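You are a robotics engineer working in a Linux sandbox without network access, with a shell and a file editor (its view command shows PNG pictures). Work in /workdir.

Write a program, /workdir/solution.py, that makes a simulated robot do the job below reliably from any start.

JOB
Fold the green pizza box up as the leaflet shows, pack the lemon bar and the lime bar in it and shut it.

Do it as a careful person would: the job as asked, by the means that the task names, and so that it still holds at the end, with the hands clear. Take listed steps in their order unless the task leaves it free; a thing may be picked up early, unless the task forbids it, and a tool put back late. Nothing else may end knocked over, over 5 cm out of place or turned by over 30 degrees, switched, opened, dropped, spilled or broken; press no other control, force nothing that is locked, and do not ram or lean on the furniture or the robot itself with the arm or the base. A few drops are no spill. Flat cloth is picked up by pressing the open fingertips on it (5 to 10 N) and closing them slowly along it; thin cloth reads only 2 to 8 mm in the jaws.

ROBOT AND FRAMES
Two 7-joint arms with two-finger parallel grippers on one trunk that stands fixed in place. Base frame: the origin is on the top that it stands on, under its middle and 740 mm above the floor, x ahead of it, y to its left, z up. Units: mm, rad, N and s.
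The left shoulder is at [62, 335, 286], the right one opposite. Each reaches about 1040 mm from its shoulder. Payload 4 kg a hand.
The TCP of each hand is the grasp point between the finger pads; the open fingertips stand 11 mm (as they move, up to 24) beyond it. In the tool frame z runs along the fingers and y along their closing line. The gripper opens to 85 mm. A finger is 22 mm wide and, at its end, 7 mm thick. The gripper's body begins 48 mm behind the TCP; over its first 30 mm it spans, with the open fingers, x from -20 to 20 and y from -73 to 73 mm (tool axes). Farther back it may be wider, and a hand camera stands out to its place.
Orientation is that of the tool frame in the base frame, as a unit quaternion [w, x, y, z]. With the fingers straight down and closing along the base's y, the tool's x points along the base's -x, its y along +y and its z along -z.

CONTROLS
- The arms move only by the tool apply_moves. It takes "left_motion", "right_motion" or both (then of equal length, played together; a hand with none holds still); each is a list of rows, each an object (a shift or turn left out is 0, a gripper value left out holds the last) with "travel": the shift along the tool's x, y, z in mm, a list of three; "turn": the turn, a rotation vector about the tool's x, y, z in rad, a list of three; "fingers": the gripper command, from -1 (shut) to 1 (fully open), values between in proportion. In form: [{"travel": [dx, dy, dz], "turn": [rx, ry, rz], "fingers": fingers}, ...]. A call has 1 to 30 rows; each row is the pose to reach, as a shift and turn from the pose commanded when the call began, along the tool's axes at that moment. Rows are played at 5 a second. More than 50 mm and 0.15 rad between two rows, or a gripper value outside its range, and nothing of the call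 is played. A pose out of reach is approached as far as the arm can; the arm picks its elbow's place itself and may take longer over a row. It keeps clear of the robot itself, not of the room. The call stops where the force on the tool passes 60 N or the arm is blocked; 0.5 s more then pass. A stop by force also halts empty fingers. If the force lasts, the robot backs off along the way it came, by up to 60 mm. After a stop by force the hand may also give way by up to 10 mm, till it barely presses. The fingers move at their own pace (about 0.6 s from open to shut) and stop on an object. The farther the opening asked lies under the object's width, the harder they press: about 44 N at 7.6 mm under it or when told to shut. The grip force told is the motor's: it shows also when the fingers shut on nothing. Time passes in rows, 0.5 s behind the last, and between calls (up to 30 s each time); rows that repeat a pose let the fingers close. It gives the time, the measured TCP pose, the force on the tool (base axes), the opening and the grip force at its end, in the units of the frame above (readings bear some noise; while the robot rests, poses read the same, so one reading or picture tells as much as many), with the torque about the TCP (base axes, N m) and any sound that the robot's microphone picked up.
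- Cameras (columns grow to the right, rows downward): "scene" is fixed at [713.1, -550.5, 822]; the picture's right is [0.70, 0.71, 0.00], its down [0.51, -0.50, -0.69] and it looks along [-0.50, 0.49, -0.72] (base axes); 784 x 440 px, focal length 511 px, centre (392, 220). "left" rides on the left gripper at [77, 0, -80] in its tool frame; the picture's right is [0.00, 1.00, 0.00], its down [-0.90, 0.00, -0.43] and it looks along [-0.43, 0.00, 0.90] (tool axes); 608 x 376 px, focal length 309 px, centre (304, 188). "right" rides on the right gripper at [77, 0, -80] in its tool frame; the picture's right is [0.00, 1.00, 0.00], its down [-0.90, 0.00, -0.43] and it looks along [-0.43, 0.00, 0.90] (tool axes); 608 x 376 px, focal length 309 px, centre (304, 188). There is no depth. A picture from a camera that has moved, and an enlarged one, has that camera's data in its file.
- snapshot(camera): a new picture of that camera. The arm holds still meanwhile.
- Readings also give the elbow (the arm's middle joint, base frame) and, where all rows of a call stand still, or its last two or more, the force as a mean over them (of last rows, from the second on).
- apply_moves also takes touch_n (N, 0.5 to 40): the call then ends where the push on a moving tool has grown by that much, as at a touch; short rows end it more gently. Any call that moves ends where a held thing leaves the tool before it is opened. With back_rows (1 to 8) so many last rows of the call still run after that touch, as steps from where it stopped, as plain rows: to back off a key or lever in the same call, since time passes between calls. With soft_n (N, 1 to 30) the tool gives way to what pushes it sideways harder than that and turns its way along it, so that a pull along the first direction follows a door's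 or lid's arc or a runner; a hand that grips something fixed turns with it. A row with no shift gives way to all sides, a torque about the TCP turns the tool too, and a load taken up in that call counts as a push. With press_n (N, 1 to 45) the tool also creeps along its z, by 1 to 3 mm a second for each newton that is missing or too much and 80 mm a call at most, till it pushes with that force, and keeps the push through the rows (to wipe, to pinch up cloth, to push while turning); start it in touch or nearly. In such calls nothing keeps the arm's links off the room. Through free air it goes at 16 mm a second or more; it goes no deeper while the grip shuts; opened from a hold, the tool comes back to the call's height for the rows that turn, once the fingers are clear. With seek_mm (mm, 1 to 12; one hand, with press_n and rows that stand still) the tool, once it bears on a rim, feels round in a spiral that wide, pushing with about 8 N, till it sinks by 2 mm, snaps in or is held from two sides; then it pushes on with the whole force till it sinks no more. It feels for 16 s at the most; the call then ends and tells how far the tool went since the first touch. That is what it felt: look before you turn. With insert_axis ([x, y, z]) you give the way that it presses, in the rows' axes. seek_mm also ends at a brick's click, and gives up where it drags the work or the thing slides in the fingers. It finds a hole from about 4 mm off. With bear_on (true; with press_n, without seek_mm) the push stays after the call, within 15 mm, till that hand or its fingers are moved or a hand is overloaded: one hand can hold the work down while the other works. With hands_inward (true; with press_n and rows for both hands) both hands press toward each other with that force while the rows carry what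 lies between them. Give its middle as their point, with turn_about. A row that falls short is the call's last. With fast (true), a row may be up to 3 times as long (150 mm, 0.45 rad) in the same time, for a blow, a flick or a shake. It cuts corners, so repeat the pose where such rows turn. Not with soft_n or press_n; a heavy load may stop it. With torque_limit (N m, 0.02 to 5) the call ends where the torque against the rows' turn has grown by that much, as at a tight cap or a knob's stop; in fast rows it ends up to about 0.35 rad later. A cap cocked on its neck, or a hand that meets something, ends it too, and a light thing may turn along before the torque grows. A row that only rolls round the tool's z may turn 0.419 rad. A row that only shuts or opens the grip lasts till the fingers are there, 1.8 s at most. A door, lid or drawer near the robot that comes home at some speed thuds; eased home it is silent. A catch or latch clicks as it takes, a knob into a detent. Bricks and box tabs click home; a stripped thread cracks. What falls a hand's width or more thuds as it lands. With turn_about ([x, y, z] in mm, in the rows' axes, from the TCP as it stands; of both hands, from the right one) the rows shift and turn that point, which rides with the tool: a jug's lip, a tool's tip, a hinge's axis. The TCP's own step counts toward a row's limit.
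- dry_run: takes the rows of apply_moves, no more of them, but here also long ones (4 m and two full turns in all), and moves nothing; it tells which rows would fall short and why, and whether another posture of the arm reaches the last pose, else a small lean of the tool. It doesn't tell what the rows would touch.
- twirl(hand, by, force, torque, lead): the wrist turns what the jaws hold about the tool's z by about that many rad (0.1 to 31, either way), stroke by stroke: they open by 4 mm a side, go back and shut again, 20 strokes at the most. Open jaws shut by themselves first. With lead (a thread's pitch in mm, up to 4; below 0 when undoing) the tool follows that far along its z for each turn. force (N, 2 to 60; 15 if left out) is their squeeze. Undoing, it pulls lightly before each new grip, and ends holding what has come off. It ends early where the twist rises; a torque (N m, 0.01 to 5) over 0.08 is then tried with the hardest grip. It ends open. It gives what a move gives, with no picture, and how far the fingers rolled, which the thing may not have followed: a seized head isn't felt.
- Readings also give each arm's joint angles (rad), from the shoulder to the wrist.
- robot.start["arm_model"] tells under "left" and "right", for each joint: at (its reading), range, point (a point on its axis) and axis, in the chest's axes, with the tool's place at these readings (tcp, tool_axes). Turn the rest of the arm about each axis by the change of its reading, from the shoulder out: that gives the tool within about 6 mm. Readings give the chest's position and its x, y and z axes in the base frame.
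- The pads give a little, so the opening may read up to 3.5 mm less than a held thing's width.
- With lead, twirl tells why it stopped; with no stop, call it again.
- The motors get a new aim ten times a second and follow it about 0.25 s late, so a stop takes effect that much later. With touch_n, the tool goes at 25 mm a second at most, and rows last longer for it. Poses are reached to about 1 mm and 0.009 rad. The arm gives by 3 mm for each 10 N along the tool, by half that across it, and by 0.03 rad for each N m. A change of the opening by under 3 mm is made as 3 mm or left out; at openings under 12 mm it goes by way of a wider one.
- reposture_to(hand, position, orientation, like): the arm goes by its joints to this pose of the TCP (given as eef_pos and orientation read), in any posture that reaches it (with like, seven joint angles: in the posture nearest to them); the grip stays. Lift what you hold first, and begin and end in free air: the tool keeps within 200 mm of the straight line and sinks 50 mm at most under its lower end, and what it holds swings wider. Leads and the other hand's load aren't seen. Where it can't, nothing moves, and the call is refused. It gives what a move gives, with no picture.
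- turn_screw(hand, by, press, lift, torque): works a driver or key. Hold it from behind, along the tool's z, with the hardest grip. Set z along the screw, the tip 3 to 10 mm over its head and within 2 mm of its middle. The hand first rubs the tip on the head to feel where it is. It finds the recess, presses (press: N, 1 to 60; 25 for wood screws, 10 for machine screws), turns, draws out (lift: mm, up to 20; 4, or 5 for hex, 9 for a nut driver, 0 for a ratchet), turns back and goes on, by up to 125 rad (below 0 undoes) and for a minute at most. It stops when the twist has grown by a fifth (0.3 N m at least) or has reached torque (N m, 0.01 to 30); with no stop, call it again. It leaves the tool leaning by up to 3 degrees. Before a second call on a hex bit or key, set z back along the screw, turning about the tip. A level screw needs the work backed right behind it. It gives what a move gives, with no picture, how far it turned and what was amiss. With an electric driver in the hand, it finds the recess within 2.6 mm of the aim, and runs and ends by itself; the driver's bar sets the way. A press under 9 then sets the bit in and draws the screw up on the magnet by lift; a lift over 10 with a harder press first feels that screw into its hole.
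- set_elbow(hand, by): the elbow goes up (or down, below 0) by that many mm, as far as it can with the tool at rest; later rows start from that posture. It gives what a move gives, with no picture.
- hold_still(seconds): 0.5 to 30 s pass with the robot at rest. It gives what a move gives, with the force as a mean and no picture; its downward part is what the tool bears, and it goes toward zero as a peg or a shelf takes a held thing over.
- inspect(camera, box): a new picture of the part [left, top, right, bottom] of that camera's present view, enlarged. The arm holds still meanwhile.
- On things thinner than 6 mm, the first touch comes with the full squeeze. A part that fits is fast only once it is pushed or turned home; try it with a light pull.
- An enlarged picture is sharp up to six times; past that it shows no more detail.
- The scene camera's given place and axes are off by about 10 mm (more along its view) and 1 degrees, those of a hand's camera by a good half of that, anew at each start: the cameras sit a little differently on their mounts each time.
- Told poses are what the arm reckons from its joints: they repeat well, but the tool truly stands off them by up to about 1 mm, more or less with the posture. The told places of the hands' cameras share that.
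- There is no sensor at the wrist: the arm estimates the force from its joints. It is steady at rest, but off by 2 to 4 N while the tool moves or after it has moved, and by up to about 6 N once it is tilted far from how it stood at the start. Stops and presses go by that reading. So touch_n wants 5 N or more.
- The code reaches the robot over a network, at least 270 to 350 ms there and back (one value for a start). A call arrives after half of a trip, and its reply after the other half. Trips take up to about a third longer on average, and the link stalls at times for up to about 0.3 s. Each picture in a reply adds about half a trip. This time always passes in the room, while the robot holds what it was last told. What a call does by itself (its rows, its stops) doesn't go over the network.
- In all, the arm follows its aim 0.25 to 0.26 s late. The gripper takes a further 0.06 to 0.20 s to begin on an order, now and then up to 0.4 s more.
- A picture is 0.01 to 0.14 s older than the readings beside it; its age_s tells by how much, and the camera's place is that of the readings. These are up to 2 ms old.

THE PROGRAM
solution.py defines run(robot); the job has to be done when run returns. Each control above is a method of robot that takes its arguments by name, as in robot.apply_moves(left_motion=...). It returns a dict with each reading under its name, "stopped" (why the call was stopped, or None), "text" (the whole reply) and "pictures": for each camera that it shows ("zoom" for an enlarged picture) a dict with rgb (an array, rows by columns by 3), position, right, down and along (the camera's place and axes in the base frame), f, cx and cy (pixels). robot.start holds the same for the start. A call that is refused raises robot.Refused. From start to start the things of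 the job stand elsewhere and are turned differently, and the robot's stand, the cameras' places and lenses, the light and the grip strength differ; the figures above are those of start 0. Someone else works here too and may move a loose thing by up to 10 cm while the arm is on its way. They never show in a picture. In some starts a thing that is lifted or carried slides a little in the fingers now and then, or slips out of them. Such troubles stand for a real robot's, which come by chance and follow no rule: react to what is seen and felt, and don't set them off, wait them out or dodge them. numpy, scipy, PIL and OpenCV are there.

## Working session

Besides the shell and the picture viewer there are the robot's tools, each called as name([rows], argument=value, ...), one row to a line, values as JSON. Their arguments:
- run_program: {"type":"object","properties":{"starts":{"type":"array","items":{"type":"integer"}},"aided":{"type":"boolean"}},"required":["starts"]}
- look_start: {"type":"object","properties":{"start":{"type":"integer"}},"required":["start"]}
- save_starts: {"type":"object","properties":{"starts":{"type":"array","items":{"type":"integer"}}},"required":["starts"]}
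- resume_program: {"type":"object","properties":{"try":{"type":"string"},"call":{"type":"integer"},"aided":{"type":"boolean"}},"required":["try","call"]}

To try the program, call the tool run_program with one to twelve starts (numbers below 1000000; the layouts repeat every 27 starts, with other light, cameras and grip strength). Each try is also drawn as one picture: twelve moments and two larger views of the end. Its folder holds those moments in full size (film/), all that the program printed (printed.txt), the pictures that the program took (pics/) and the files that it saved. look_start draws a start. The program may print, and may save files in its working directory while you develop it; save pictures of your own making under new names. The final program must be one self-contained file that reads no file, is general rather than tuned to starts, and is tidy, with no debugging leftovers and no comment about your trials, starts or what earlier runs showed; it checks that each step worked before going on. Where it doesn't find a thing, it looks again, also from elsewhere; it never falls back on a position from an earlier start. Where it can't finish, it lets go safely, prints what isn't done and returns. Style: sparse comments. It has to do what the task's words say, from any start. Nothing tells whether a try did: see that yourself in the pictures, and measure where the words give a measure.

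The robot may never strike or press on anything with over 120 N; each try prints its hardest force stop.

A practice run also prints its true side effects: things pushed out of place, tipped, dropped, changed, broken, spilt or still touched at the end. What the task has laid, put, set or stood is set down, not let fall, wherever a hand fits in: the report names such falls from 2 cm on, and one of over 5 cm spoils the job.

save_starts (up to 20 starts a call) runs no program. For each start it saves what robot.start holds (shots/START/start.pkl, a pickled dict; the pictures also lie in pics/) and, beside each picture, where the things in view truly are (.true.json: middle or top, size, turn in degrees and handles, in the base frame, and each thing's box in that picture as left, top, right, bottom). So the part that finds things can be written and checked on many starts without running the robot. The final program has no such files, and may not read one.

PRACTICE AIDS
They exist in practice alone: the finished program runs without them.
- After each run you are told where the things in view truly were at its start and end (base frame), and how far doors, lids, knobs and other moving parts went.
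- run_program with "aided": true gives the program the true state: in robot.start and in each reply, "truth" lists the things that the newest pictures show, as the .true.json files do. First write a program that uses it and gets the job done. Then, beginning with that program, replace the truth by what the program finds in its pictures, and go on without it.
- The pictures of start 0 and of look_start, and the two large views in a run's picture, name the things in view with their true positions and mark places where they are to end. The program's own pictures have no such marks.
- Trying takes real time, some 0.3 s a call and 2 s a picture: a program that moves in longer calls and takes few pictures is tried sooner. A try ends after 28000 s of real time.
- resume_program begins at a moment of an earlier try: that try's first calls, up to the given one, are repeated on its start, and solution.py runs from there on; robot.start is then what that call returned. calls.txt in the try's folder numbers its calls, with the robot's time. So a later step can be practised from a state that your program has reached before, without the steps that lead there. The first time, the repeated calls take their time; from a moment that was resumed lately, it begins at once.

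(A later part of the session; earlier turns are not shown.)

```bash
cd /workdir; ls; wc -l src/*.py; cat mk.sh st.sh; cat stub.py | head -c 6000
```

```text
__pycache__
avg.npy
cal.pkl
dbg.py
dbg2.py
dbg3.py
dj.py
dl.py
dv.py
e1.py
e10.py
e11.py
e12.py
e13.py
e14.py
e15.py
e16.py
e17.py
e18.py
e19.py
e2.py
e20.py
e21.py
e22.py
e23.py
e24.py
e25.py
e26.py
e27.py
e28.py
e29.py
e3.py
e30.py
e31.py
e32.py
e33.py
e34.py
e35.py
e36.py
e37.py
e38.py
e39.py
e4.py
e40.py
e41.py
e42.py
e43.py
e44.py
e45.py
e5.py
e6.py
e7.py
e8.py
e9.py
fail18.pkl
fail50.pkl
lg.sh
lib0.py
lx.sh
mk.sh
mont.py
mv.py
o1.txt
o2.txt
old_d_jobs.py.txt
pics
pv.py
pv2.py
rb.py
rect.py
rooms.pkl
runs
shots
solution.py
src
src_bak1
st.sh
start0
stub.py
sv.py
t1.py
t10.py
t11.py
t12.py
t13.py
t14.py
t2.py
t3.py
t4.py
t5.py
t6.py
t7.py
t8.py
t9.py
t_aid.py
t_survey.py
v
x1.py
x2.py
x_base.py
  296 src/a_geom.py
  376 src/b_vision.py
  110 src/c_arms.py
  397 src/d_jobs.py
  156 src/e_plan.py
  234 src/f_pilot.py
  393 src/g_job.py
 1962 total
#!/bin/bash
cat src/[a-z]_*.py "$@" > solution.py; python3 -m py_compile solution.py && wc -l solution.py
#!/bin/bash
# st.sh list1 list2 : stub on two cores
python3 stub.py $1 > o1.txt 2>&1 & python3 stub.py $2 > o2.txt 2>&1; wait; cat o1.txt o2.txt | grep -v '^The box\|^Not done' | cut -c1-${3:-520}
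# kinematic dry run of the executor on the surveyed rooms
exec(open('t4.py').read().split("if __name__")[0])
import traceback
class Stub:
    class Refused(Exception): pass
    def __init__(s):
        s.q={h:lens_at(np.multiply((250,430,480),[1,SIDE[h],1]),90*SIDE[h]) for h in HANDS}; s.t=0; s.calls=0; s.start=s.reply(); s.minslack=99
    def reply(s):
        r=dict(text='heard: click, click',stopped=None,time=s.t)
        for h,q in s.q.items():
            x,y,z,w=Rotation.from_matrix(q.R).as_quat()
            r.update({h+'_eef_pos':q.p+[0,0,4]*np.array(q.p[2]<23.5),h+'_orientation':[w,x,y,z],h+'_gripper_width':q.w+3*(q.w==41),h+'_gripper_force':3,h+'_contact_force':[0,0,0],h+'_joint angles':joints_for(h,q),h+'_elbow':arm_shape(h,q.p,q.R)[0]})
        return r
    def apply_moves(s,**k):
        for h in HANDS:
            rows=k.get(h+'_motion')
            if rows:
                assert len(rows)<=30; p,R,_=s.q[h]; a=s.q[h]
                for r in rows:
                    b=Pose(p+R@r['travel'],R@turn(np.degrees(r['turn'])),round((r['fingers']+1)*42.5,3))
                    assert norm(b.p-a.p)<=50 and norm(turn_of(a.R.T@b.R))<8.55,(norm(b.p-a.p),norm(turn_of(a.R.T@b.R))); a=b
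                    s.minslack=min(s.minslack,arm_shape(h,b.p,b.R)[3])
                s.q[h]=b; n=len(rows)
        s.t+=n/5+.9; s.calls+=1; return s.reply()
    def hold_still(s,seconds): s.t+=seconds+.4; return s.reply()
def survey(self):
    self.room,self.spot,B=room_of(N); self.bars=dict(zip(BARS,B))
    self.plan=Plan(self.room,self.spot,self.order); self.plan.reckon(self.bars.values()); self.pilot=Pilot(self.arms,self.room); self.note_things()
    self.arms.force=lambda h:np.zeros(3)
def look(self,step=None):
    self.arms.robot.t+=1
    if step:
        a=dict(self.angles); a.update(step.follows(a))
        if isinstance(step,Fold): a[step.panel]={'side':92,'wing':61}.get(step.panel[0],100); a.update(dict.fromkeys(step.ears,-35))
        if isinstance(step,Ear): a[step.panel]=90
        if isinstance(step,LiftFront): a['front']=19
        if isinstance(step,RaiseBack): a['back']=40
        self.angles=a; out.append(f'{label(step)}')
    self.note_things()
Job.survey,Job.look=survey,look
def wrapm(name,f):
    g=getattr(Job,name)
    def h(self,*a): out.append(f(self,*a)); return g(self,*a)
    setattr(Job,name,h)
wrapm('drag',lambda s,h,w,sp:f'drag{h[0]}{np.round(sp[-1]).astype(int).tolist()}')
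wrapm('carry',lambda s,n,h,i,g,f:f'carry:{n},{h[0]}{np.round(s.bars[n]).astype(int).tolist()}>{np.round(g()).astype(int).tolist()}')
wrapm('recover',lambda s,t:f'!!{t}')
_s=Flight.search
def search(self):
    t=time.time(); r=_s(self)
    if len(r)>2 or time.time()-t>2: out.append(f'<{len(r)}legs {time.time()-t:.0f}s>')
    return r
Flight.search=search
for N in map(int,sys.argv[1:]):
    out=[]; t=time.time(); R=Stub()
    try: run(R)
    except Exception: print(traceback.format_exc(limit=-3)[-400:])
    print(N,' '.join(out),f'| robot {R.t:.0f}s calls {R.calls} slack {R.minslack:.0f} cpu {time.time()-t:.0f}',flush=True)
```

```bash
cd /workdir; cat src/g_job.py
```

```text
# ---------------------------------------------------------------- the job

BARS = ("lemon", "lime")
SURVEYS = ([((140, 180, 500), 180), ((400, 150, 520), -90), ((330, 200, 460), 0), ((250, 430, 480), 90)],
           [((200, 600, 500), 90), ((480, 380, 500), 0), ((480, 150, 480), 0), ((230, 150, 560), -90)])
HALF_TURNS = np.array([[0, 0, 0], [0, 0, 180.0]])


def low_points(shapes, ways, spots):
    """Where the box and the hands come down to a bar's height."""
    points = [box_points(shape, 20) for shape in shapes]
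    for way in ways:
        centres, radii = balls_of(between(way.poses, 20))
        low = centres[..., 2] - radii < BAR[2] + 8
        points += [centres[low] + np.outer((low * radii)[low], [*toward(a, 1), 0]) for a in range(0, 360, 90)]
    points = np.vstack(points)
    return place_all(points[points[:, 2] < 45] * [1, 1, 0], np.array(spots)).reshape(-1, 3)


def moved(a, b):
    return norm(a[:2] - b[:2]) + 2 * abs(wrap(a[2] - b[2], 180))


class Job:
    """left: the steps still to do; bars: the spots of those not yet packed; unchecked: the step whose outcome is to be looked at."""

    def __init__(self, robot):
        self.arms, self.mounts, self.order = Arms(robot), Mounts(), stages()
        self.left, self.tries = frozenset(itertools.chain(*self.order)), collections.Counter()
        self.spot, self.angles, self.bars, self.packed, self.sought = None, {}, {}, [], set()
        self.pilot, self.unchecked, self.roles = None, None, {}

    def work(self):
        self.survey()
        for _ in range(100):
            try:
                if self.unchecked:
                    self.review()
                if not self.left:
                    return
                self.advance()
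            except (Trouble, self.arms.robot.Refused) as trouble:
                self.recover(trouble)

    def recover(self, trouble):
        self.tries["mishaps"] += 1
        if self.tries["mishaps"] > 15 or isinstance(trouble, DeadEnd):
            raise trouble
        self.shun(1)
        self.unchecked = self.unchecked or Step()

    def shun(self, cost):
        for hand, way in self.roles.items():
            self.room.shunned[hand, id(way.at)] += cost

    def review(self):
        step = self.unchecked
        self.let_go()
        self.look(step)
        if step.done(self.angles):
            self.left -= {step}
        else:
            self.shun(0.2)
            if step.falls_back(self.angles):
                self.left |= {earlier for before, stage in zip(self.order, self.order[1:]) if step in stage for earlier in before}
        for slot, name in itertools.product([s for s in self.left if isinstance(s, Pack)], list(self.bars)):
            if name in self.bars and slot.holds(self.spot, self.bars[name]) and self.angles.get("back", 0) > 25:
                self.packed.append(unplace(place(bar_points(8), self.bars.pop(name)), self.spot))
                self.left -= {slot}
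        self.unchecked, self.roles = None, {}

    def advance(self):
        for _, step, station, roles in self.plan.choices(self.left, self.spot, self.bars.values(), bool(self.walls())):
            if station is None:
                return self.pack(step) if isinstance(step, Pack) else self.do(step, roles)
            drag = self.find_drag(station)
            if drag:
                return self.drag(*drag)
        raise DeadEnd("the hands can't get at the box for " + self.plan.pending(self.left)[0].name)

    # ---- looking

    def shoot(self, hands=HANDS):
        balls = robot_balls(self.arms.last, {h: self.arms.pose(h) for h in HANDS})
        return [View(self.arms.robot.snapshot(camera=h)["pictures"][h], h, self.mounts.errors[HANDS.index(h)], balls) for h in hands]

    def survey(self):
        arms, views, tops = self.arms, [], {}
        for h, q in arms.aim.items():
            ups = [q.opened(0).raised(d) for d in range(0, max(1, int(410 - q.p[2])), 10)]
            tops[h] = [ups[0]] + [u for u in ups if arm_shape(h, u.p, u.R @ yaw(180))[3] > 20][-1:]
        with contextlib.suppress(Trouble):
            arms.must(tops, 45)
        for tour in SURVEYS * 2:
            for point, heading in tour:
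                poses = {h: lens_at(np.multiply(point, [1, SIDE[h], 1]), heading * SIDE[h]) for h in HANDS}
                if views:
                    arms.must({h: sweep(h, arms.aim[h], poses[h]) for h in HANDS}, 45)
                else:
                    for h in sorted(HANDS, key=lambda h: SIDE[h] * arms.aim[h].p[1]):
                        arms.reposture(h, poses[h])
                views = views[-10:] + self.shoot()
            if self.make_out(views):
                self.plan, self.pilot = Plan(self.room, self.spot, self.order), Pilot(arms, self.room)
                self.plan.reckon(self.bars.values())
                return self.note_things()
        raise DeadEnd("the flat box and both bars were not found")

    def make_out(self, views):
        spot = find_blank(views)
        if spot is None:
            return False
        fit = fit_box(views, self.mounts, spot, {}, reaches=(12, 12, 8, 5, 3, 2))
        self.spot = np.r_[fit.spot[:2], wrap(fit.spot[2] - 90) + 90]
        self.bars = {name: find_bar(views, name, (self.spot, {})) for name in BARS}
        if fit.share < 0.5 or any(bar is None for bar in self.bars.values()):
            return False
        self.mounts.learn(fit)
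        self.room = Room(views, self.spot, list(self.bars.values()))
        return True

    def note_things(self, without=None, shapes=()):
        box = np.vstack([box_points(shape, 8) for shape in shapes or [self.angles]] + self.packed)
        bars = [place(bar_points(8), spot) for name, spot in self.bars.items() if name != without]
        self.pilot.things = cKDTree(np.vstack([place(box, self.spot), *bars]))

    def stand_back(self, sight, elsewhere):
        goals = {}
        for hand in sorted(HANDS, key=lambda h: -SIDE[h] * sight[:, 1].mean()):
            goals[hand] = self.pilot.perch(hand, sight, list(goals.values()), elsewhere)
        self.pilot.bring(goals)

    def look(self, step=Step()):
        """Finds the box and the bars again, from other places too if need be; after a step also the hinges that it bent."""
        guesses = [{**self.angles, **step.result}, self.angles] if step.result else [self.angles]
        self.note_things(shapes=guesses)
        for attempt in range(step.seen_from_afar, 5):
            if attempt:
                self.stand_back(place(box_points(guesses[0], 50), self.spot), attempt > 1)
            views = self.shoot()
            fit = study(views, self.mounts, self.spot, guesses, step.watch)
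            if attempt and fit.share < 0.5:
                fit = study(views, self.mounts, search_box(views, self.spot, guesses[0]), guesses, step.watch if attempt < 3 else HINGES)
            if fit.share > 0.5 and fit.doubt < 4 and all(fit.blur[name] < 4 for name in step.watch):
                break
        if fit.share < 0.35 or fit.doubt > 6:
            raise Trouble("the box can't be made out")
        if fit.share > 0.6:
            self.mounts.learn(fit)
        self.spot, self.angles = fit.spot, fit.angles
        self.note_things()
        self.find_bars(views)

    def find_bars(self, views):
        box = self.spot, self.angles
        for attempt in range(5):
            for name, old in self.bars.items():
                spot = find_bar(views, name, box, old if attempt < 3 else None)
                if spot is None:
                    if max(in_sight(v, place(bar_points(), old), *box).mean() for v in views) > 0.9:
                        self.sought.add(name)
                elif name in self.sought or norm(spot[:2] - old[:2]) > 22:
                    self.bars[name] = np.r_[spot[:2], old[2] + wrap(spot[2] - old[2], 180)]
                    self.sought.discard(name)
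            if not self.sought:
                self.plan.reckon(self.bars.values())
                return self.note_things()
            self.stand_back(place(bar_points(40) * [2, 4, 1], self.bars[min(self.sought)]), attempt > 0)
            views = self.shoot()
        raise DeadEnd(f"the {min(self.sought)} bar is not to be found lying flat")

    def confirm_box(self):
        fit = fit_box(self.shoot(), self.mounts, self.spot, self.angles, reaches=(10, 6, 3))
        if self.tries[self.unchecked] < 3 and (fit.share < 0.3 or fit.doubt < 4 and moved(fit.spot, self.spot) > 9):
            raise Trouble("the box has been moved")

    # ---- folding and shifting

    def approach(self, roles, spot, busy):
        """Hovers for the ways, which are given at spot; tells whether everything still lies as it did."""
        self.roles, before = roles, [self.spot, *self.bars.values()]
        goals = {h: way.poses[0].placed(spot) for h, way in roles.items()}
        for hand in [h for h in HANDS if h not in roles]:
            goals[hand] = self.pilot.perch(hand, place(box_points(self.angles, 60), self.spot), [*goals.values(), *busy])
        self.pilot.bring(goals)
        self.look()
        if max(map(moved, before, [self.spot, *self.bars.values()])) > 10:
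            return False
        if any(norm(self.arms.aim[h].p - q.p) > 10 for h, q in goals.items()):
            self.pilot.bring(goals)
        return True

    def do(self, step, roles):
        if self.tries[step] > 4:
            raise DeadEnd(step.name + " does not work")
        if self.make_room(low_points(step.shapes, roles.values(), [self.spot])):
            return
        if self.approach(roles, self.spot, [q.placed(self.spot) for way in roles.values() for q in way.poses]):
            self.unchecked = step
            self.tries[step] += 1
            hands = [Hand(self.arms, h, way, self.spot, self.confirm_box) for h, way in roles.items()]
            step.perform(self.angles, self.tries[step] - 1, *hands)

    def walls(self):
        if self.angles.get("lid", 0) > 20:
            return []
        front = ["front"] if self.angles.get("front", 0) > 80 else []
        return front + [side for side in SIDES if abs(self.angles.get(side, 0) - 90) < 9 and not self.packed]

    def find_drag(self, station):
        """Hand, way and the box's spots on a clear course to the station, or None."""
        options, box = [], cKDTree(box_points(self.angles, 8))
        for early in ((0, 0, 0), (1, 0, 0), (0, 1, 0), (0, 0, 1), (1, 1, 0)):
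            corners = [self.spot, np.where(early, station, self.spot), station]
            spots = np.vstack([self.spot] + [np.linspace(a, b, int(moved(a, b) / 14) + 2)[1:] for a, b in zip(corners, corners[1:]) if moved(a, b)])
            gap = box_gap(self.room, [self.angles], spots)
            if gap.min() > min(0, gap[0] - 1):
                for wall, hand in itertools.product(self.walls(), HANDS):
                    for way in pinches(wall):
                        centres, radii = balls_of(way.poses)
                        rolls = arm_shape(hand, place_all(way.at.p, spots), yaw(spots[:, 2]) @ way.at.R)[2]
                        if np.ptp(rolls) < 180 and (box.query(centres[:, 6:])[0] - radii[6:]).min() > 2:
                            cost = way_cost(self.room, hand, way, spots)[0].max() + len(spots) / 10 + float(strain(max(gap.min(), 0), 15))
                            options.append((cost, hand, way, spots))
        cost, *drag = min(options, key=first, default=[np.inf])
        return drag if cost < np.inf else None

    def drag(self, hand, way, spots):
        grip = way.at.opened(1).raised(1)
        if self.make_room(low_points([self.angles], [way], spots)):
            return
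        if self.approach({hand: way}, self.spot, [grip.placed(spot) for spot in [*spots[::3], spots[-1]]]):
            self.unchecked = Step()
            Hand(self.arms, hand, way, self.spot, self.confirm_box).pinch()
            spots = spots + np.linspace(self.spot - spots[0], 0, len(spots))
            try:
                self.arms.must({hand: [grip.placed(spot) for spot in spots]}, 20)
            finally:
                self.spot = spots[norm(place_all(grip.p, spots) - self.arms.pose(hand).p).argmin()]

    # ---- the bars

    def make_room(self, points):
        """Puts a bar aside that lies among the points; tells whether there was one."""
        for name, spot in self.bars.items():
            if bar_gap(points, spot).min() < 14:
                if not self.park(name, points):
                    raise Trouble(f"the {name} bar is in the way")
                return True
        return False

    def outlook(self):
        """What the steps to come will sweep, and where the box will lie for each bar that is packed."""
        left, spot, shape, swept, packing = self.left, self.spot, self.angles, [np.full((1, 3), 1e4)], []
        while any(isinstance(step, Pack) for step in left):
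            choices = self.plan.choices(left, spot, self.bars.values(), left != self.left or bool(self.walls()))
            if not choices:
                break
            _, step, station, roles = choices[0]
            if station is not None:
                swept.append(low_points([shape], [], np.linspace(spot, station, 6)))
                spot = station
            swept.append(low_points(step.shapes, roles.values(), [spot]))
            packing += [(step, spot)] if isinstance(step, Pack) else []
            left, shape = left - {step}, step.shapes[-1]
        return np.vstack(swept), packing

    def grip_costs(self, spots, floor=0.0):
        """For each hand and each way to hold a bar: the cost for each of the spots, as it is and turned by half a turn."""
        spots, costs = (spots[:, None] + HALF_TURNS).reshape(-1, 3), {}
        for i, way in enumerate(BAR_GRIPS):
            way = way._replace(poses=[q.raised(floor) for q in way.poses])
            crowding = grip_strain(self.pilot.things, way.poses[1], spots)
            for hand in HANDS:
                costs[hand, i] = (way_cost(self.room, hand, way, spots)[0] + crowding).reshape(-1, 2)
        return costs

    def pick_costs(self, name):
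        self.note_things(without=name)
        return {key: cost[0] for key, cost in self.grip_costs(self.bars[name][None], bar_floor(self.bars[name], self.spot)).items()}

    def slot_costs(self, step, box):
        return {(hand, i): np.array([way_cost(self.room, hand, way, box[None])[0][0] for way in ways])
                for hand in HANDS for i, ways in enumerate(step.ways)}

    def park(self, name, points, for_packing=False):
        """Sets a bar down clear of the points, if it can be where it may stay till it is packed; tells whether it found a place."""
        swept, packing = self.outlook()
        picks = self.pick_costs(name)
        spots = np.mgrid[-60:500:20, -600:780:20, 0:180:30].reshape(3, -1).T.astype(float)
        spots = spots[self.room.support(spots) > 45]
        outline = place_all(bar_points(25) * [1, 1, 0], spots)
        gap = np.minimum(*(tree.query(outline, distance_upper_bound=60)[0] for tree in (cKDTree(points), self.pilot.things)))
        gap = np.minimum.reduce([gap - 24, self.room.gap(outline) - 16, self.room.support(outline) - 16]).min(1)
        spots, outline, gap = spots[gap > 0], outline[gap > 0], gap[gap > 0]
        puts = self.grip_costs(spots)
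        cost = np.interp(cKDTree(swept).query(outline, distance_upper_bound=60)[0].min(1), [20, 45], [4, 0])
        cost += strain(gap, 20) + norm(spots[:, :2] - self.bars[name][:2]) / 250
        for step, box in packing[:1] if for_packing else packing:
            onward = np.min([puts[key].min(1) + slot.min() for key, slot in self.slot_costs(step, box).items()], 0)
            cost += onward if for_packing else np.minimum(onward, 8) / len(packing)
        totals = {key: cost + picks[key].min() + puts[key].min(1) for key in puts}
        key = min(totals, key=lambda key: totals[key].min(initial=np.inf))
        if totals[key].min(initial=np.inf) < np.inf:
            k = totals[key].argmin()
            self.carry(name, *key, picks[key].argmin(), lambda: spots[k] + HALF_TURNS[puts[key][k].argmin()], 0)
            return True

    def pack(self, step):
        puts, options = self.slot_costs(step, self.spot), []
        for name, spot in self.bars.items():
            order = norm(step.spot(self.spot)[:2] - spot[:2]) / 400
            options += [(pick.min() + puts[key].min() + order, name, key, pick.argmin()) for key, pick in self.pick_costs(name).items()]
        cost, name, key, k = min(options, key=first)
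        self.tries[step] += 1
        if self.tries[step] > 9:
            raise DeadEnd(step.name + " does not work")
        if cost < np.inf:
            self.carry(name, *key, k, lambda: step.spot(self.spot) + HALF_TURNS[puts[key].argmin()], CARD)
        elif not any(self.park(name, low_points(step.shapes, [], [self.spot]), True) for name in list(self.bars)):
            self.plan.rule_out(step, self.spot)

    def carry(self, name, hand, i, k, goal, floor):
        """Carries a bar low over the table and sets it down; goal gives the spot."""
        arms, way = self.arms, BAR_GRIPS[i]
        source = lambda: self.bars[name] + HALF_TURNS[k]
        self.note_things()
        self.sought.add(name)
        if not self.approach({hand: way}, source(), [q.placed(spot) for spot in (source(), goal()) for q in way.poses]):
            return
        self.unchecked, grip = Step(), way.at.raised(bar_floor(source(), self.spot))
        self.sought.add(name)
        arms.must({hand: [grip.raised(36).placed(source())]}, 30)
        seen = find_bar(self.shoot([hand]), name, (self.spot, self.angles), source())
        if seen is None and self.tries[name] < 2 or seen is not None and moved(seen, source()) > 12:
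            self.tries[name] += 1
            return
        pick = grip.placed(source())
        arms.play({hand: between([arms.aim[hand], pick], 6)}, touch_n=6)
        if arms.aim[hand].p[2] > pick.p[2] + 4 or not arms.squeeze(hand, 2.8, (55, 51, 48, 45, 42, 39)):
            raise Trouble(f"the {name} bar was missed")
        self.note_things(without=name)
        self.pilot.load = {hand: (np.r_[bar_points(18), bar_points(18) * [1, 1, 0]] - way.at.p) @ way.at.R}
        self.held = name, hand, pick.opened(arms.aim[hand].w)
        put = way.at.opened(arms.aim[hand].w).raised(floor).placed(goal())
        arms.must({hand: [arms.aim[hand].raised(18)]}, 10, carrying=True)
        self.pilot.bring({hand: put.raised(64 if floor else 18)}, free=[OTHER[hand]])
        self.set_down(put)

    def set_down(self, pose):
        arms, (name, hand, _) = self.arms, self.held
        if arms.holds(hand, 1.2):
            arms.must({hand: [pose.raised(14)]}, 15, carrying=True)
            arms.play({hand: between([arms.aim[hand], pose], 4)}, carrying=True, touch_n=6)
        self.release()

    def release(self):
        name, hand, _ = self.held
        p, R, _ = self.arms.pose(hand)
        self.bars[name], self.pilot.load = np.r_[p[:2], angle_of(R[1, 1], -R[0, 1])], {}
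        self.arms.grip(hand, 54)

    def let_go(self):
        """Sets down what is held, and lifts the hands off the work."""
        arms = self.arms
        if self.pilot and self.pilot.load:
            _, hand, pick = self.held
            with contextlib.suppress(Trouble):
                if arms.holds(hand, 1.2):
                    self.pilot.bring({hand: pick.raised(18)}, free=[OTHER[hand]])
                    self.set_down(pick)
            if self.pilot.load:
                self.release()
        for h in HANDS:
            if 0 < arms.aim[h].w < 30 or 30 < arms.aim[h].w < 54:
                arms.grip(h, 30 if arms.aim[h].w < 30 else 54)
        arms.rise([h for h in HANDS if arms.aim[h].p[2] < HOVER - 5], HOVER)


def run(robot):
    job = Job(robot)
    try:
        job.work()
    except (Trouble, robot.Refused) as trouble:
        print("Stopped:", trouble)
    with contextlib.suppress(Trouble, robot.Refused):
        job.let_go()
    if job.left:
        print("Not done:", ", ".join(dict.fromkeys(step.name for stage in job.order for step in stage if step in job.left)))
    else:
        print("The box is folded, holds both bars and is shut.")
```

```bash
cd /workdir; cat src/a_geom.py src/c_arms.py
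```

```text
"""Folds the green pizza box, packs the lemon bar and the lime bar in it and shuts it."""
import collections
import contextlib
import functools
import itertools
import re
from typing import NamedTuple

import cv2
import numpy as np
from scipy import linalg, ndimage, optimize
from scipy.spatial import cKDTree
from scipy.spatial.transform import Rotation

HANDS = ("left", "right")
SIDE = {"left": 1, "right": -1}
OTHER = {"left": "right", "right": "left"}
UP = np.array([0.0, 0.0, 1.0])


class Trouble(Exception):
    pass


class NoWay(Trouble):
    pass


class DeadEnd(Trouble):
    pass


# ---------------------------------------------------------------- geometry (mm, degrees)

def sin(a):
    return np.sin(np.radians(a))


def cos(a):
    return np.cos(np.radians(a))


def first(items):
    return items[0]


def angle_of(x, y):
    return np.degrees(np.arctan2(y, x))


def wrap(a, period=360):
    return (a + period / 2) % period - period / 2


def norm(v):
    return np.sqrt(np.einsum("...i,...i->...", v, v))


def turn(v):
    return Rotation.from_rotvec(np.radians(np.reshape(v, (-1, 3)))).as_matrix().reshape(np.shape(v) + (3,))


def turn_of(R):
    return np.degrees(Rotation.from_matrix(R).as_rotvec())


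def yaw(a):
    return turn(np.multiply.outer(a, UP))


def tool(heading, lean=(0, 0)):
    """Fingers down, camera toward the heading, wrist leaning toward the vector lean."""
    return turn(np.asarray(lean, float) @ [[0, 1, 0], [-1, 0, 0]]) @ yaw(heading) @ np.diag([1.0, -1.0, -1.0])


def stance(R):
    """Heading and lean of tool orientations."""
    back = -R[..., 2]
    x = R[..., 0] - (back + UP) * (R[..., 2, 0] / (1 + back[..., 2]))[..., None]
    flat = norm(back[..., :2]) + 1e-9
    return angle_of(x[..., 0], x[..., 1]), back[..., :2] * (angle_of(back[..., 2], flat) / flat)[..., None]


class Pose(NamedTuple):
    p: np.ndarray
    R: np.ndarray
    w: float = 0.0

    def raised(self, dz):
        return self._replace(p=self.p + dz * UP)

    def opened(self, w):
        return self._replace(w=w)

    def placed(self, spot):
        """From the frame of a thing at spot (x, y, yaw) into the base frame."""
        return Pose(place(self.p, spot), yaw(spot[2]) @ self.R, self.w)

    def mirrored(self, sx):
        M = np.diag([sx, 1, 1])
        return Pose(M @ self.p, M @ self.R @ np.diag([1, sx, 1]), self.w)


def place(points, spot):
    return np.asarray(points, float) @ yaw(spot[2]).T + [spot[0], spot[1], 0]


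def place_all(points, spots):
    moved = points.reshape(-1, 3) @ yaw(spots[:, 2]).swapaxes(1, 2) + (spots * [1, 1, 0])[:, None]
    return moved.reshape(len(spots), *points.shape)


def unplace(points, spot):
    return (np.asarray(points, float) - [spot[0], spot[1], 0]) @ yaw(spot[2])


def between(poses, step, twist=8.0):
    """Rows that lead in straight lines from the first pose through the others."""
    rows = []
    for a, b in zip(poses, poses[1:]):
        d = turn_of(a.R.T @ b.R)
        n = max(1, int(np.ceil(max(norm(b.p - a.p) / step, norm(d) / twist) - 1e-6)))
        rows += [Pose(a.p + (b.p - a.p) * k / n, a.R @ turn(d * k / n), b.w) for k in range(1, n + 1)]
    return rows


# ---------------------------------------------------------------- the robot's shape

UPPER_ARM, FOREARM, WRIST = 420.8, 314.4, 309.5
LENS = np.array([77.0, 0.0, -80.0])
LENS_TILT = 25.6


def shoulder(hand):
    return np.array([62.0, 335.0 * SIDE[hand], 286.0])


def tip_reach(w):
    return np.sqrt(57.5 ** 2 - (w / 2 - 5.5) ** 2) - 33


def tip_at(x, y, z, R, edge=0.0, w=0.0):
    """Pose with the fingertip (or its edge along the tool's x) over x, y and its lowest corner at height z."""
    t = tip_reach(w)
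    corners = np.array([[a, b, t] for a in (-11, 11) for b in (-w / 2 - 6.5, w / 2 + 6.5)]) @ R.T
    p = np.array([x, y, 0.0]) - R @ [edge, 0, t]
    p[2] = z - corners[:, 2].min()
    return Pose(p, R, w)


def lens_at(point, heading):
    """Pose with the hand camera at point, looking straight down."""
    R = tool(heading) @ turn([0, LENS_TILT, 0])
    return Pose(np.asarray(point, float) - R @ LENS, R)


def hand_balls(w):
    """Balls (x, y, z, radius) that fill the hand, in the tool frame; the first four are the pads."""
    t, half = tip_reach(w), w / 2
    paired = [(0, half + 1, t - 11, 11), (0, half + 4, t - 27, 12), (0, half + 9, t - 49, 19),
              (0, 27 + 0.6 * half, -43, 19), (0, 44 + 0.24 * half, -63, 19), (-33, 14, -105, 24), (54, 28, -161, 21)]
    single = [(0, 0, -58, 20), (78, 0, -91, 20), (52, 0, -105, 14), (54, 0, -161, 21), (0, 0, -104, 42)]
    single += [(0, 0, z, 45) for z in range(-135, -311, -35)]
    return np.array([(x, s * y, z, r) for x, y, z, r in paired for s in (-1, 1)] + single, float)


def balls_of(poses):
    """Centres (pose, ball, xyz) and radii of the hand's balls."""
    return np.array([hand_balls(q.w)[:, :3] @ q.R.T + q.p for q in poses]), hand_balls(0)[:, 3]


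def arm_shape(hand, p, R):
    """Elbow and wrist with the elbow up, the roll of the last joint, and the slack to the arm's limits."""
    wrist = p - WRIST * R[..., 2]
    d = wrist - shoulder(hand)
    far, out, bearing = norm(d), norm(d[..., :2]), angle_of(d[..., 0], d[..., 1])
    bend = np.clip((UPPER_ARM ** 2 + far ** 2 - FOREARM ** 2) / (2 * UPPER_ARM * far), -1, 1)
    rise = angle_of(out, d[..., 2]) + np.degrees(np.arccos(bend))
    elbow = shoulder(hand) + UPPER_ARM * np.stack([cos(rise) * cos(bearing), cos(rise) * sin(bearing), sin(rise)], -1)
    nod = np.degrees(np.arccos(np.clip(((wrist - elbow) * R[..., 2]).sum(-1) / FOREARM, -1, 1)))
    roll = wrap(stance(R)[0] - bearing)
    slack = np.minimum.reduce([far - 245, 725 - far, out - 90, 2 * (112 - nod), 168 - abs(roll), 2 * (168 - abs(bearing))])
    return elbow, wrist, roll, slack


def cramped(hand, p, R):
    """Whether the upper arm is upright or tipped back; on the way there the arm may twist into another posture."""
    elbow, wrist = (point[..., :2] - shoulder(hand)[:2] for point in arm_shape(hand, p, R)[:2])
    return (elbow * wrist).sum(-1) < 40 * norm(wrist)


def arm_balls(hand, elbow, wrist):
    top = shoulder(hand)
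    centres = [top + (elbow - top) * k for k in (0.37, 0.58, 0.79, 1.0)] + [elbow + (wrist - elbow) * k for k in (0.25, 0.5, 0.75, 1.0)]
    return np.stack(centres, -2), np.full(8, 55.0)


def joints_for(hand, pose):
    elbow, wrist, roll, _ = arm_shape(hand, pose.p, pose.R)
    d = wrist - shoulder(hand)
    bearing = angle_of(d[0], d[1])
    out = np.array([cos(bearing), sin(bearing), 0])
    slopes = [angle_of(v[2], v @ out) % 360 for v in (elbow - shoulder(hand), wrist - elbow, pose.R[:, 2])]
    slopes[0] = wrap(slopes[0])
    return np.radians([-SIDE[hand] * bearing, slopes[0], 0, slopes[1] - slopes[0], 0, slopes[2] - slopes[1], -SIDE[hand] * roll])


def ball_gap(a, ra, b, rb):
    return (norm(a[..., :, None, :] - b[..., None, :, :]) - ra[:, None] - rb).min((-1, -2))


def trunk_gap(P):
    """Distance from points to the mast and the arms' columns."""
    x, y, z = P[..., 0], abs(P[..., 1]), P[..., 2]
    foot = np.hypot(np.maximum(np.hypot(x + 5, y) - 48, 0), np.maximum(z - 120, 0))
    bracket = norm(np.maximum(np.stack([abs(x + 30) - 100, y - 25, abs(z - 83) - 13], -1), 0))
    k = np.clip((-0.29 * (x + 5) + 0.957 * (z - 95)), 0, 900)
    pole = norm(np.stack([x + 5 + 0.29 * k, y, z - 95 - 0.957 * k], -1)) - 30
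    column = np.hypot(np.hypot(x - 60, y - 330), np.maximum(z - 286, 0)) - np.interp(z, [200, 250], [47, 58])
    return np.minimum.reduce([foot, bracket, pole, column])


# ---------------------------------------------------------------- the box
# Box frame: origin under the middle of the floor, y toward the lid. Outlines are those of the flat blank.

CARD = 3.0
SIDE_X, END_Y, WALL, LID_X, LID_LENGTH, FLAP = 76.5, 81.5, 51.0, 72.0, 152.5, 43.0
FLAP_Y = END_Y + WALL + LID_LENGTH
BAR = np.array([109.0, 49.0, 19.0])


def both_halves(half):
    return [(-x, y) for x, y in half[::-1]] + half


def panel_table():
    """name: (parent, outline); the hinge is the outline's closing edge."""
    table = {
        "floor": (None, [(-76.5, -81.5), (76.5, -81.5), (76.5, 81.5), (-76.5, 81.5)]),
        "front": ("floor", both_halves([(77, -132.5), (77, -81.5)])),
        "rim": ("front", both_halves([(73, -139.8), (73, -132.5)])),
        "inner": ("rim", both_halves([(25, -188), (27, -191.2), (57, -191.2), (59, -188), (71, -188), (73, -139.8)])),
        "back": ("floor", both_halves([(76.5, 132.5), (76.5, 81.5)])),
        "lid": ("back", both_halves([(72, 285), (72, 132.5)])),
        "flap": ("lid", both_halves([(56, 328), (67.5, 285)])),
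    }
    for sx in (-1, 1):
        table["side", sx] = ("floor", [(sx * x, y) for x, y in [(76.5, -78), (127.5, -78), (127.5, 78), (76.5, 78)]])
        wing = [(72, 139), (90, 147), (104, 161), (112, 175), (115, 187), (115, 263), (72, 279)]
        table["wing", sx] = ("lid", [(sx * x, y) for x, y in wing])
        for sy in (-1, 1):
            ear = [(79.5, 78), (79.5, 137), (115.5, 137), (125.5, 117), (125.5, 78)]
            table["ear", sx, sy] = (("side", sx), [(sx * x, sy * y) for x, y in ear])
    return {name: (parent, np.array([(x, y, CARD / 2) for x, y in outline])) for name, (parent, outline) in table.items()}


PANELS = panel_table()


def folded(angles):
    """name: (R, t) that takes the flat panel to its place in the box frame."""
    moves = {"floor": (np.eye(3), np.zeros(3))}
    for name, (parent, outline) in PANELS.items():
        if parent:
            axis = (outline[-1] - outline[0]) / norm(outline[-1] - outline[0])
            axis *= np.sign(np.cross(axis, outline.mean(0) - outline[0])[2])
            R = turn(axis * angles.get(name, 0))
            Rp, tp = moves[parent]
            moves[name] = (Rp @ R, Rp @ (outline[0] - R @ outline[0]) + tp)
    return moves


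def inside(outline, P):
    a, b = outline[:, :2], np.roll(outline[:, :2], -1, 0)
    x, y = P[..., 0, None], P[..., 1, None]
    spans = (a[:, 1] > y) != (b[:, 1] > y)
    return (spans & (x < a[:, 0] + (y - a[:, 1]) * (b[:, 0] - a[:, 0]) / (b[:, 1] - a[:, 1] + 1e-9))).sum(-1) % 2 == 1


def along_edge(a, b, step, ends=0.0):
    n = max(1, int(round(norm(b - a) / step)))
    return a + (b - a) * (np.arange(n)[:, None] + ends) / n


def box_points(angles, step=12.0, names=None, filled=True):
    points = []
    for name, (R, t) in folded(angles).items():
        if names is None or name in names:
            outline = PANELS[name][1]
            flat = [along_edge(a, b, step) for a, b in zip(outline, np.roll(outline, -1, 0))]
            if filled:
                lo, hi = outline.min(0), outline.max(0)
                grid = np.mgrid[lo[0] + step / 2:hi[0]:step, lo[1] + step / 2:hi[1]:step, CARD / 2:CARD:CARD].reshape(3, -1).T
                flat.append(grid[inside(outline, grid)])
            points.append(np.vstack(flat) @ R.T + t)
    return np.vstack(points)


# ---------------------------------------------------------------- moving the arms

class Arms:
    def __init__(self, robot):
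        self.robot, self.last = robot, robot.start
        self.aim = {h: self.pose(h) for h in HANDS}
        self.heard = ""

    def pose(self, hand):
        w, x, y, z = self.last[hand + "_orientation"]
        return Pose(np.array(self.last[hand + "_eef_pos"], float), Rotation.from_quat([x, y, z, w]).as_matrix(), min(85, self.width(hand)))

    def width(self, hand):
        return self.last[hand + "_gripper_width"]

    def force(self, hand):
        return np.array(self.last[hand + "_contact_force"], float)

    def settle(self, hands):
        for h in hands:
            self.aim[h] = self.pose(h).opened(self.aim[h].w)

    def take(self, reply):
        self.last = reply
        self.heard += " ".join(line for line in reply["text"].split("\n") if line.startswith("heard"))

    def play(self, rows, carrying=False, **options):
        """Plays rows of poses; gives why it stopped early, or None."""
        n = max(map(len, rows.values()))
        rows = {h: r + r[-1:] * (n - len(r)) for h, r in rows.items()}
        for _ in range(n // 30 + 12):
            motion = {}
            for h, r in rows.items():
                p, R, _ = self.aim[h]
                motion[h + "_motion"] = [{"travel": ((q.p - p) @ R).tolist(), "turn": np.radians(turn_of(R.T @ q.R)).tolist(),
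                                          "fingers": float(np.clip(q.w / 42.5 - 1, -1, 1))} for q in r[:30]]
            self.take(self.robot.apply_moves(**motion, **options))
            why = self.last["stopped"]
            row = re.search(r"row (\d+)", why or "")
            done = int(row.group(1)) if row else min(30, len(rows[h]))
            for h, r in rows.items():
                self.aim[h] = r[done - 1]
            if "out of reach" in self.last["text"]:
                self.settle(rows)
                raise Trouble("a pose was out of reach")
            if why:
                self.settle(HANDS)
                if "held thing" not in why or carrying:
                    return why
                lead = {h: between([self.aim[h], r[done - 1]], 30) for h, r in rows.items()}
                n = max(map(len, lead.values()))
                rows = {h: lead[h] + lead[h][-1:] * (n - len(lead[h])) + r[done:] for h, r in rows.items()}
                continue
            rows = {h: r[30:] for h, r in rows.items()}
            if not rows[h]:
                return None
        return "stopped too often"

    def must(self, ways, step=30, carrying=False):
        """Straight lines through each hand's poses, at step mm a row."""
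        why = self.play({h: between([self.aim[h], *way], step) for h, way in ways.items()}, carrying)
        if why:
            raise Trouble(why)

    def rise(self, hands, height):
        if hands:
            self.must({h: [self.aim[h].raised(max(height - self.aim[h].p[2], 20))] for h in hands}, 35)
            self.settle(hands)

    def grip(self, hand, w):
        self.play({hand: [self.aim[hand].opened(w)] * 3})

    def squeeze(self, hand, force, widths):
        """Closes on something soft in small steps, since a fast finger dents it; tells whether it is held."""
        for w in widths:
            self.grip(hand, w)
            if self.holds(hand, force):
                return True
        return False

    def holds(self, hand, force):
        return self.last[hand + "_gripper_force"] > force

    def bear_on(self, hand, force):
        down = (-UP @ self.aim[hand].R).tolist()
        self.play({hand: [self.aim[hand]] * 5}, press_n=force, bear_on=True, insert_axis=down)
        self.settle([hand])

    def wait(self, seconds):
        self.take(self.robot.hold_still(seconds=seconds))

    def reposture(self, hand, pose):
        x, y, z, w = Rotation.from_matrix(pose.R).as_quat().tolist()
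        self.take(self.robot.reposture_to(hand=hand, position=pose.p.tolist(), orientation=[w, x, y, z],
                                          like=joints_for(hand, pose).tolist()))
        self.aim[hand] = pose.opened(self.aim[hand].w)
        if self.last["stopped"]:
            self.settle(HANDS)
            raise Trouble(self.last["stopped"])

    def twisted(self, hand):
        stray = wrap(np.degrees(self.last[hand + "_joint angles"] - joints_for(hand, self.aim[hand])))
        return abs(stray[2]) > 62 or abs(stray[4]) > 100

    def mend_elbow(self, hand):
        if norm(arm_shape(hand, *self.aim[hand][:2])[0] - self.last[hand + "_elbow"]) > 110:
            self.take(self.robot.set_elbow(hand=hand, by=300))
            self.settle([hand])
```

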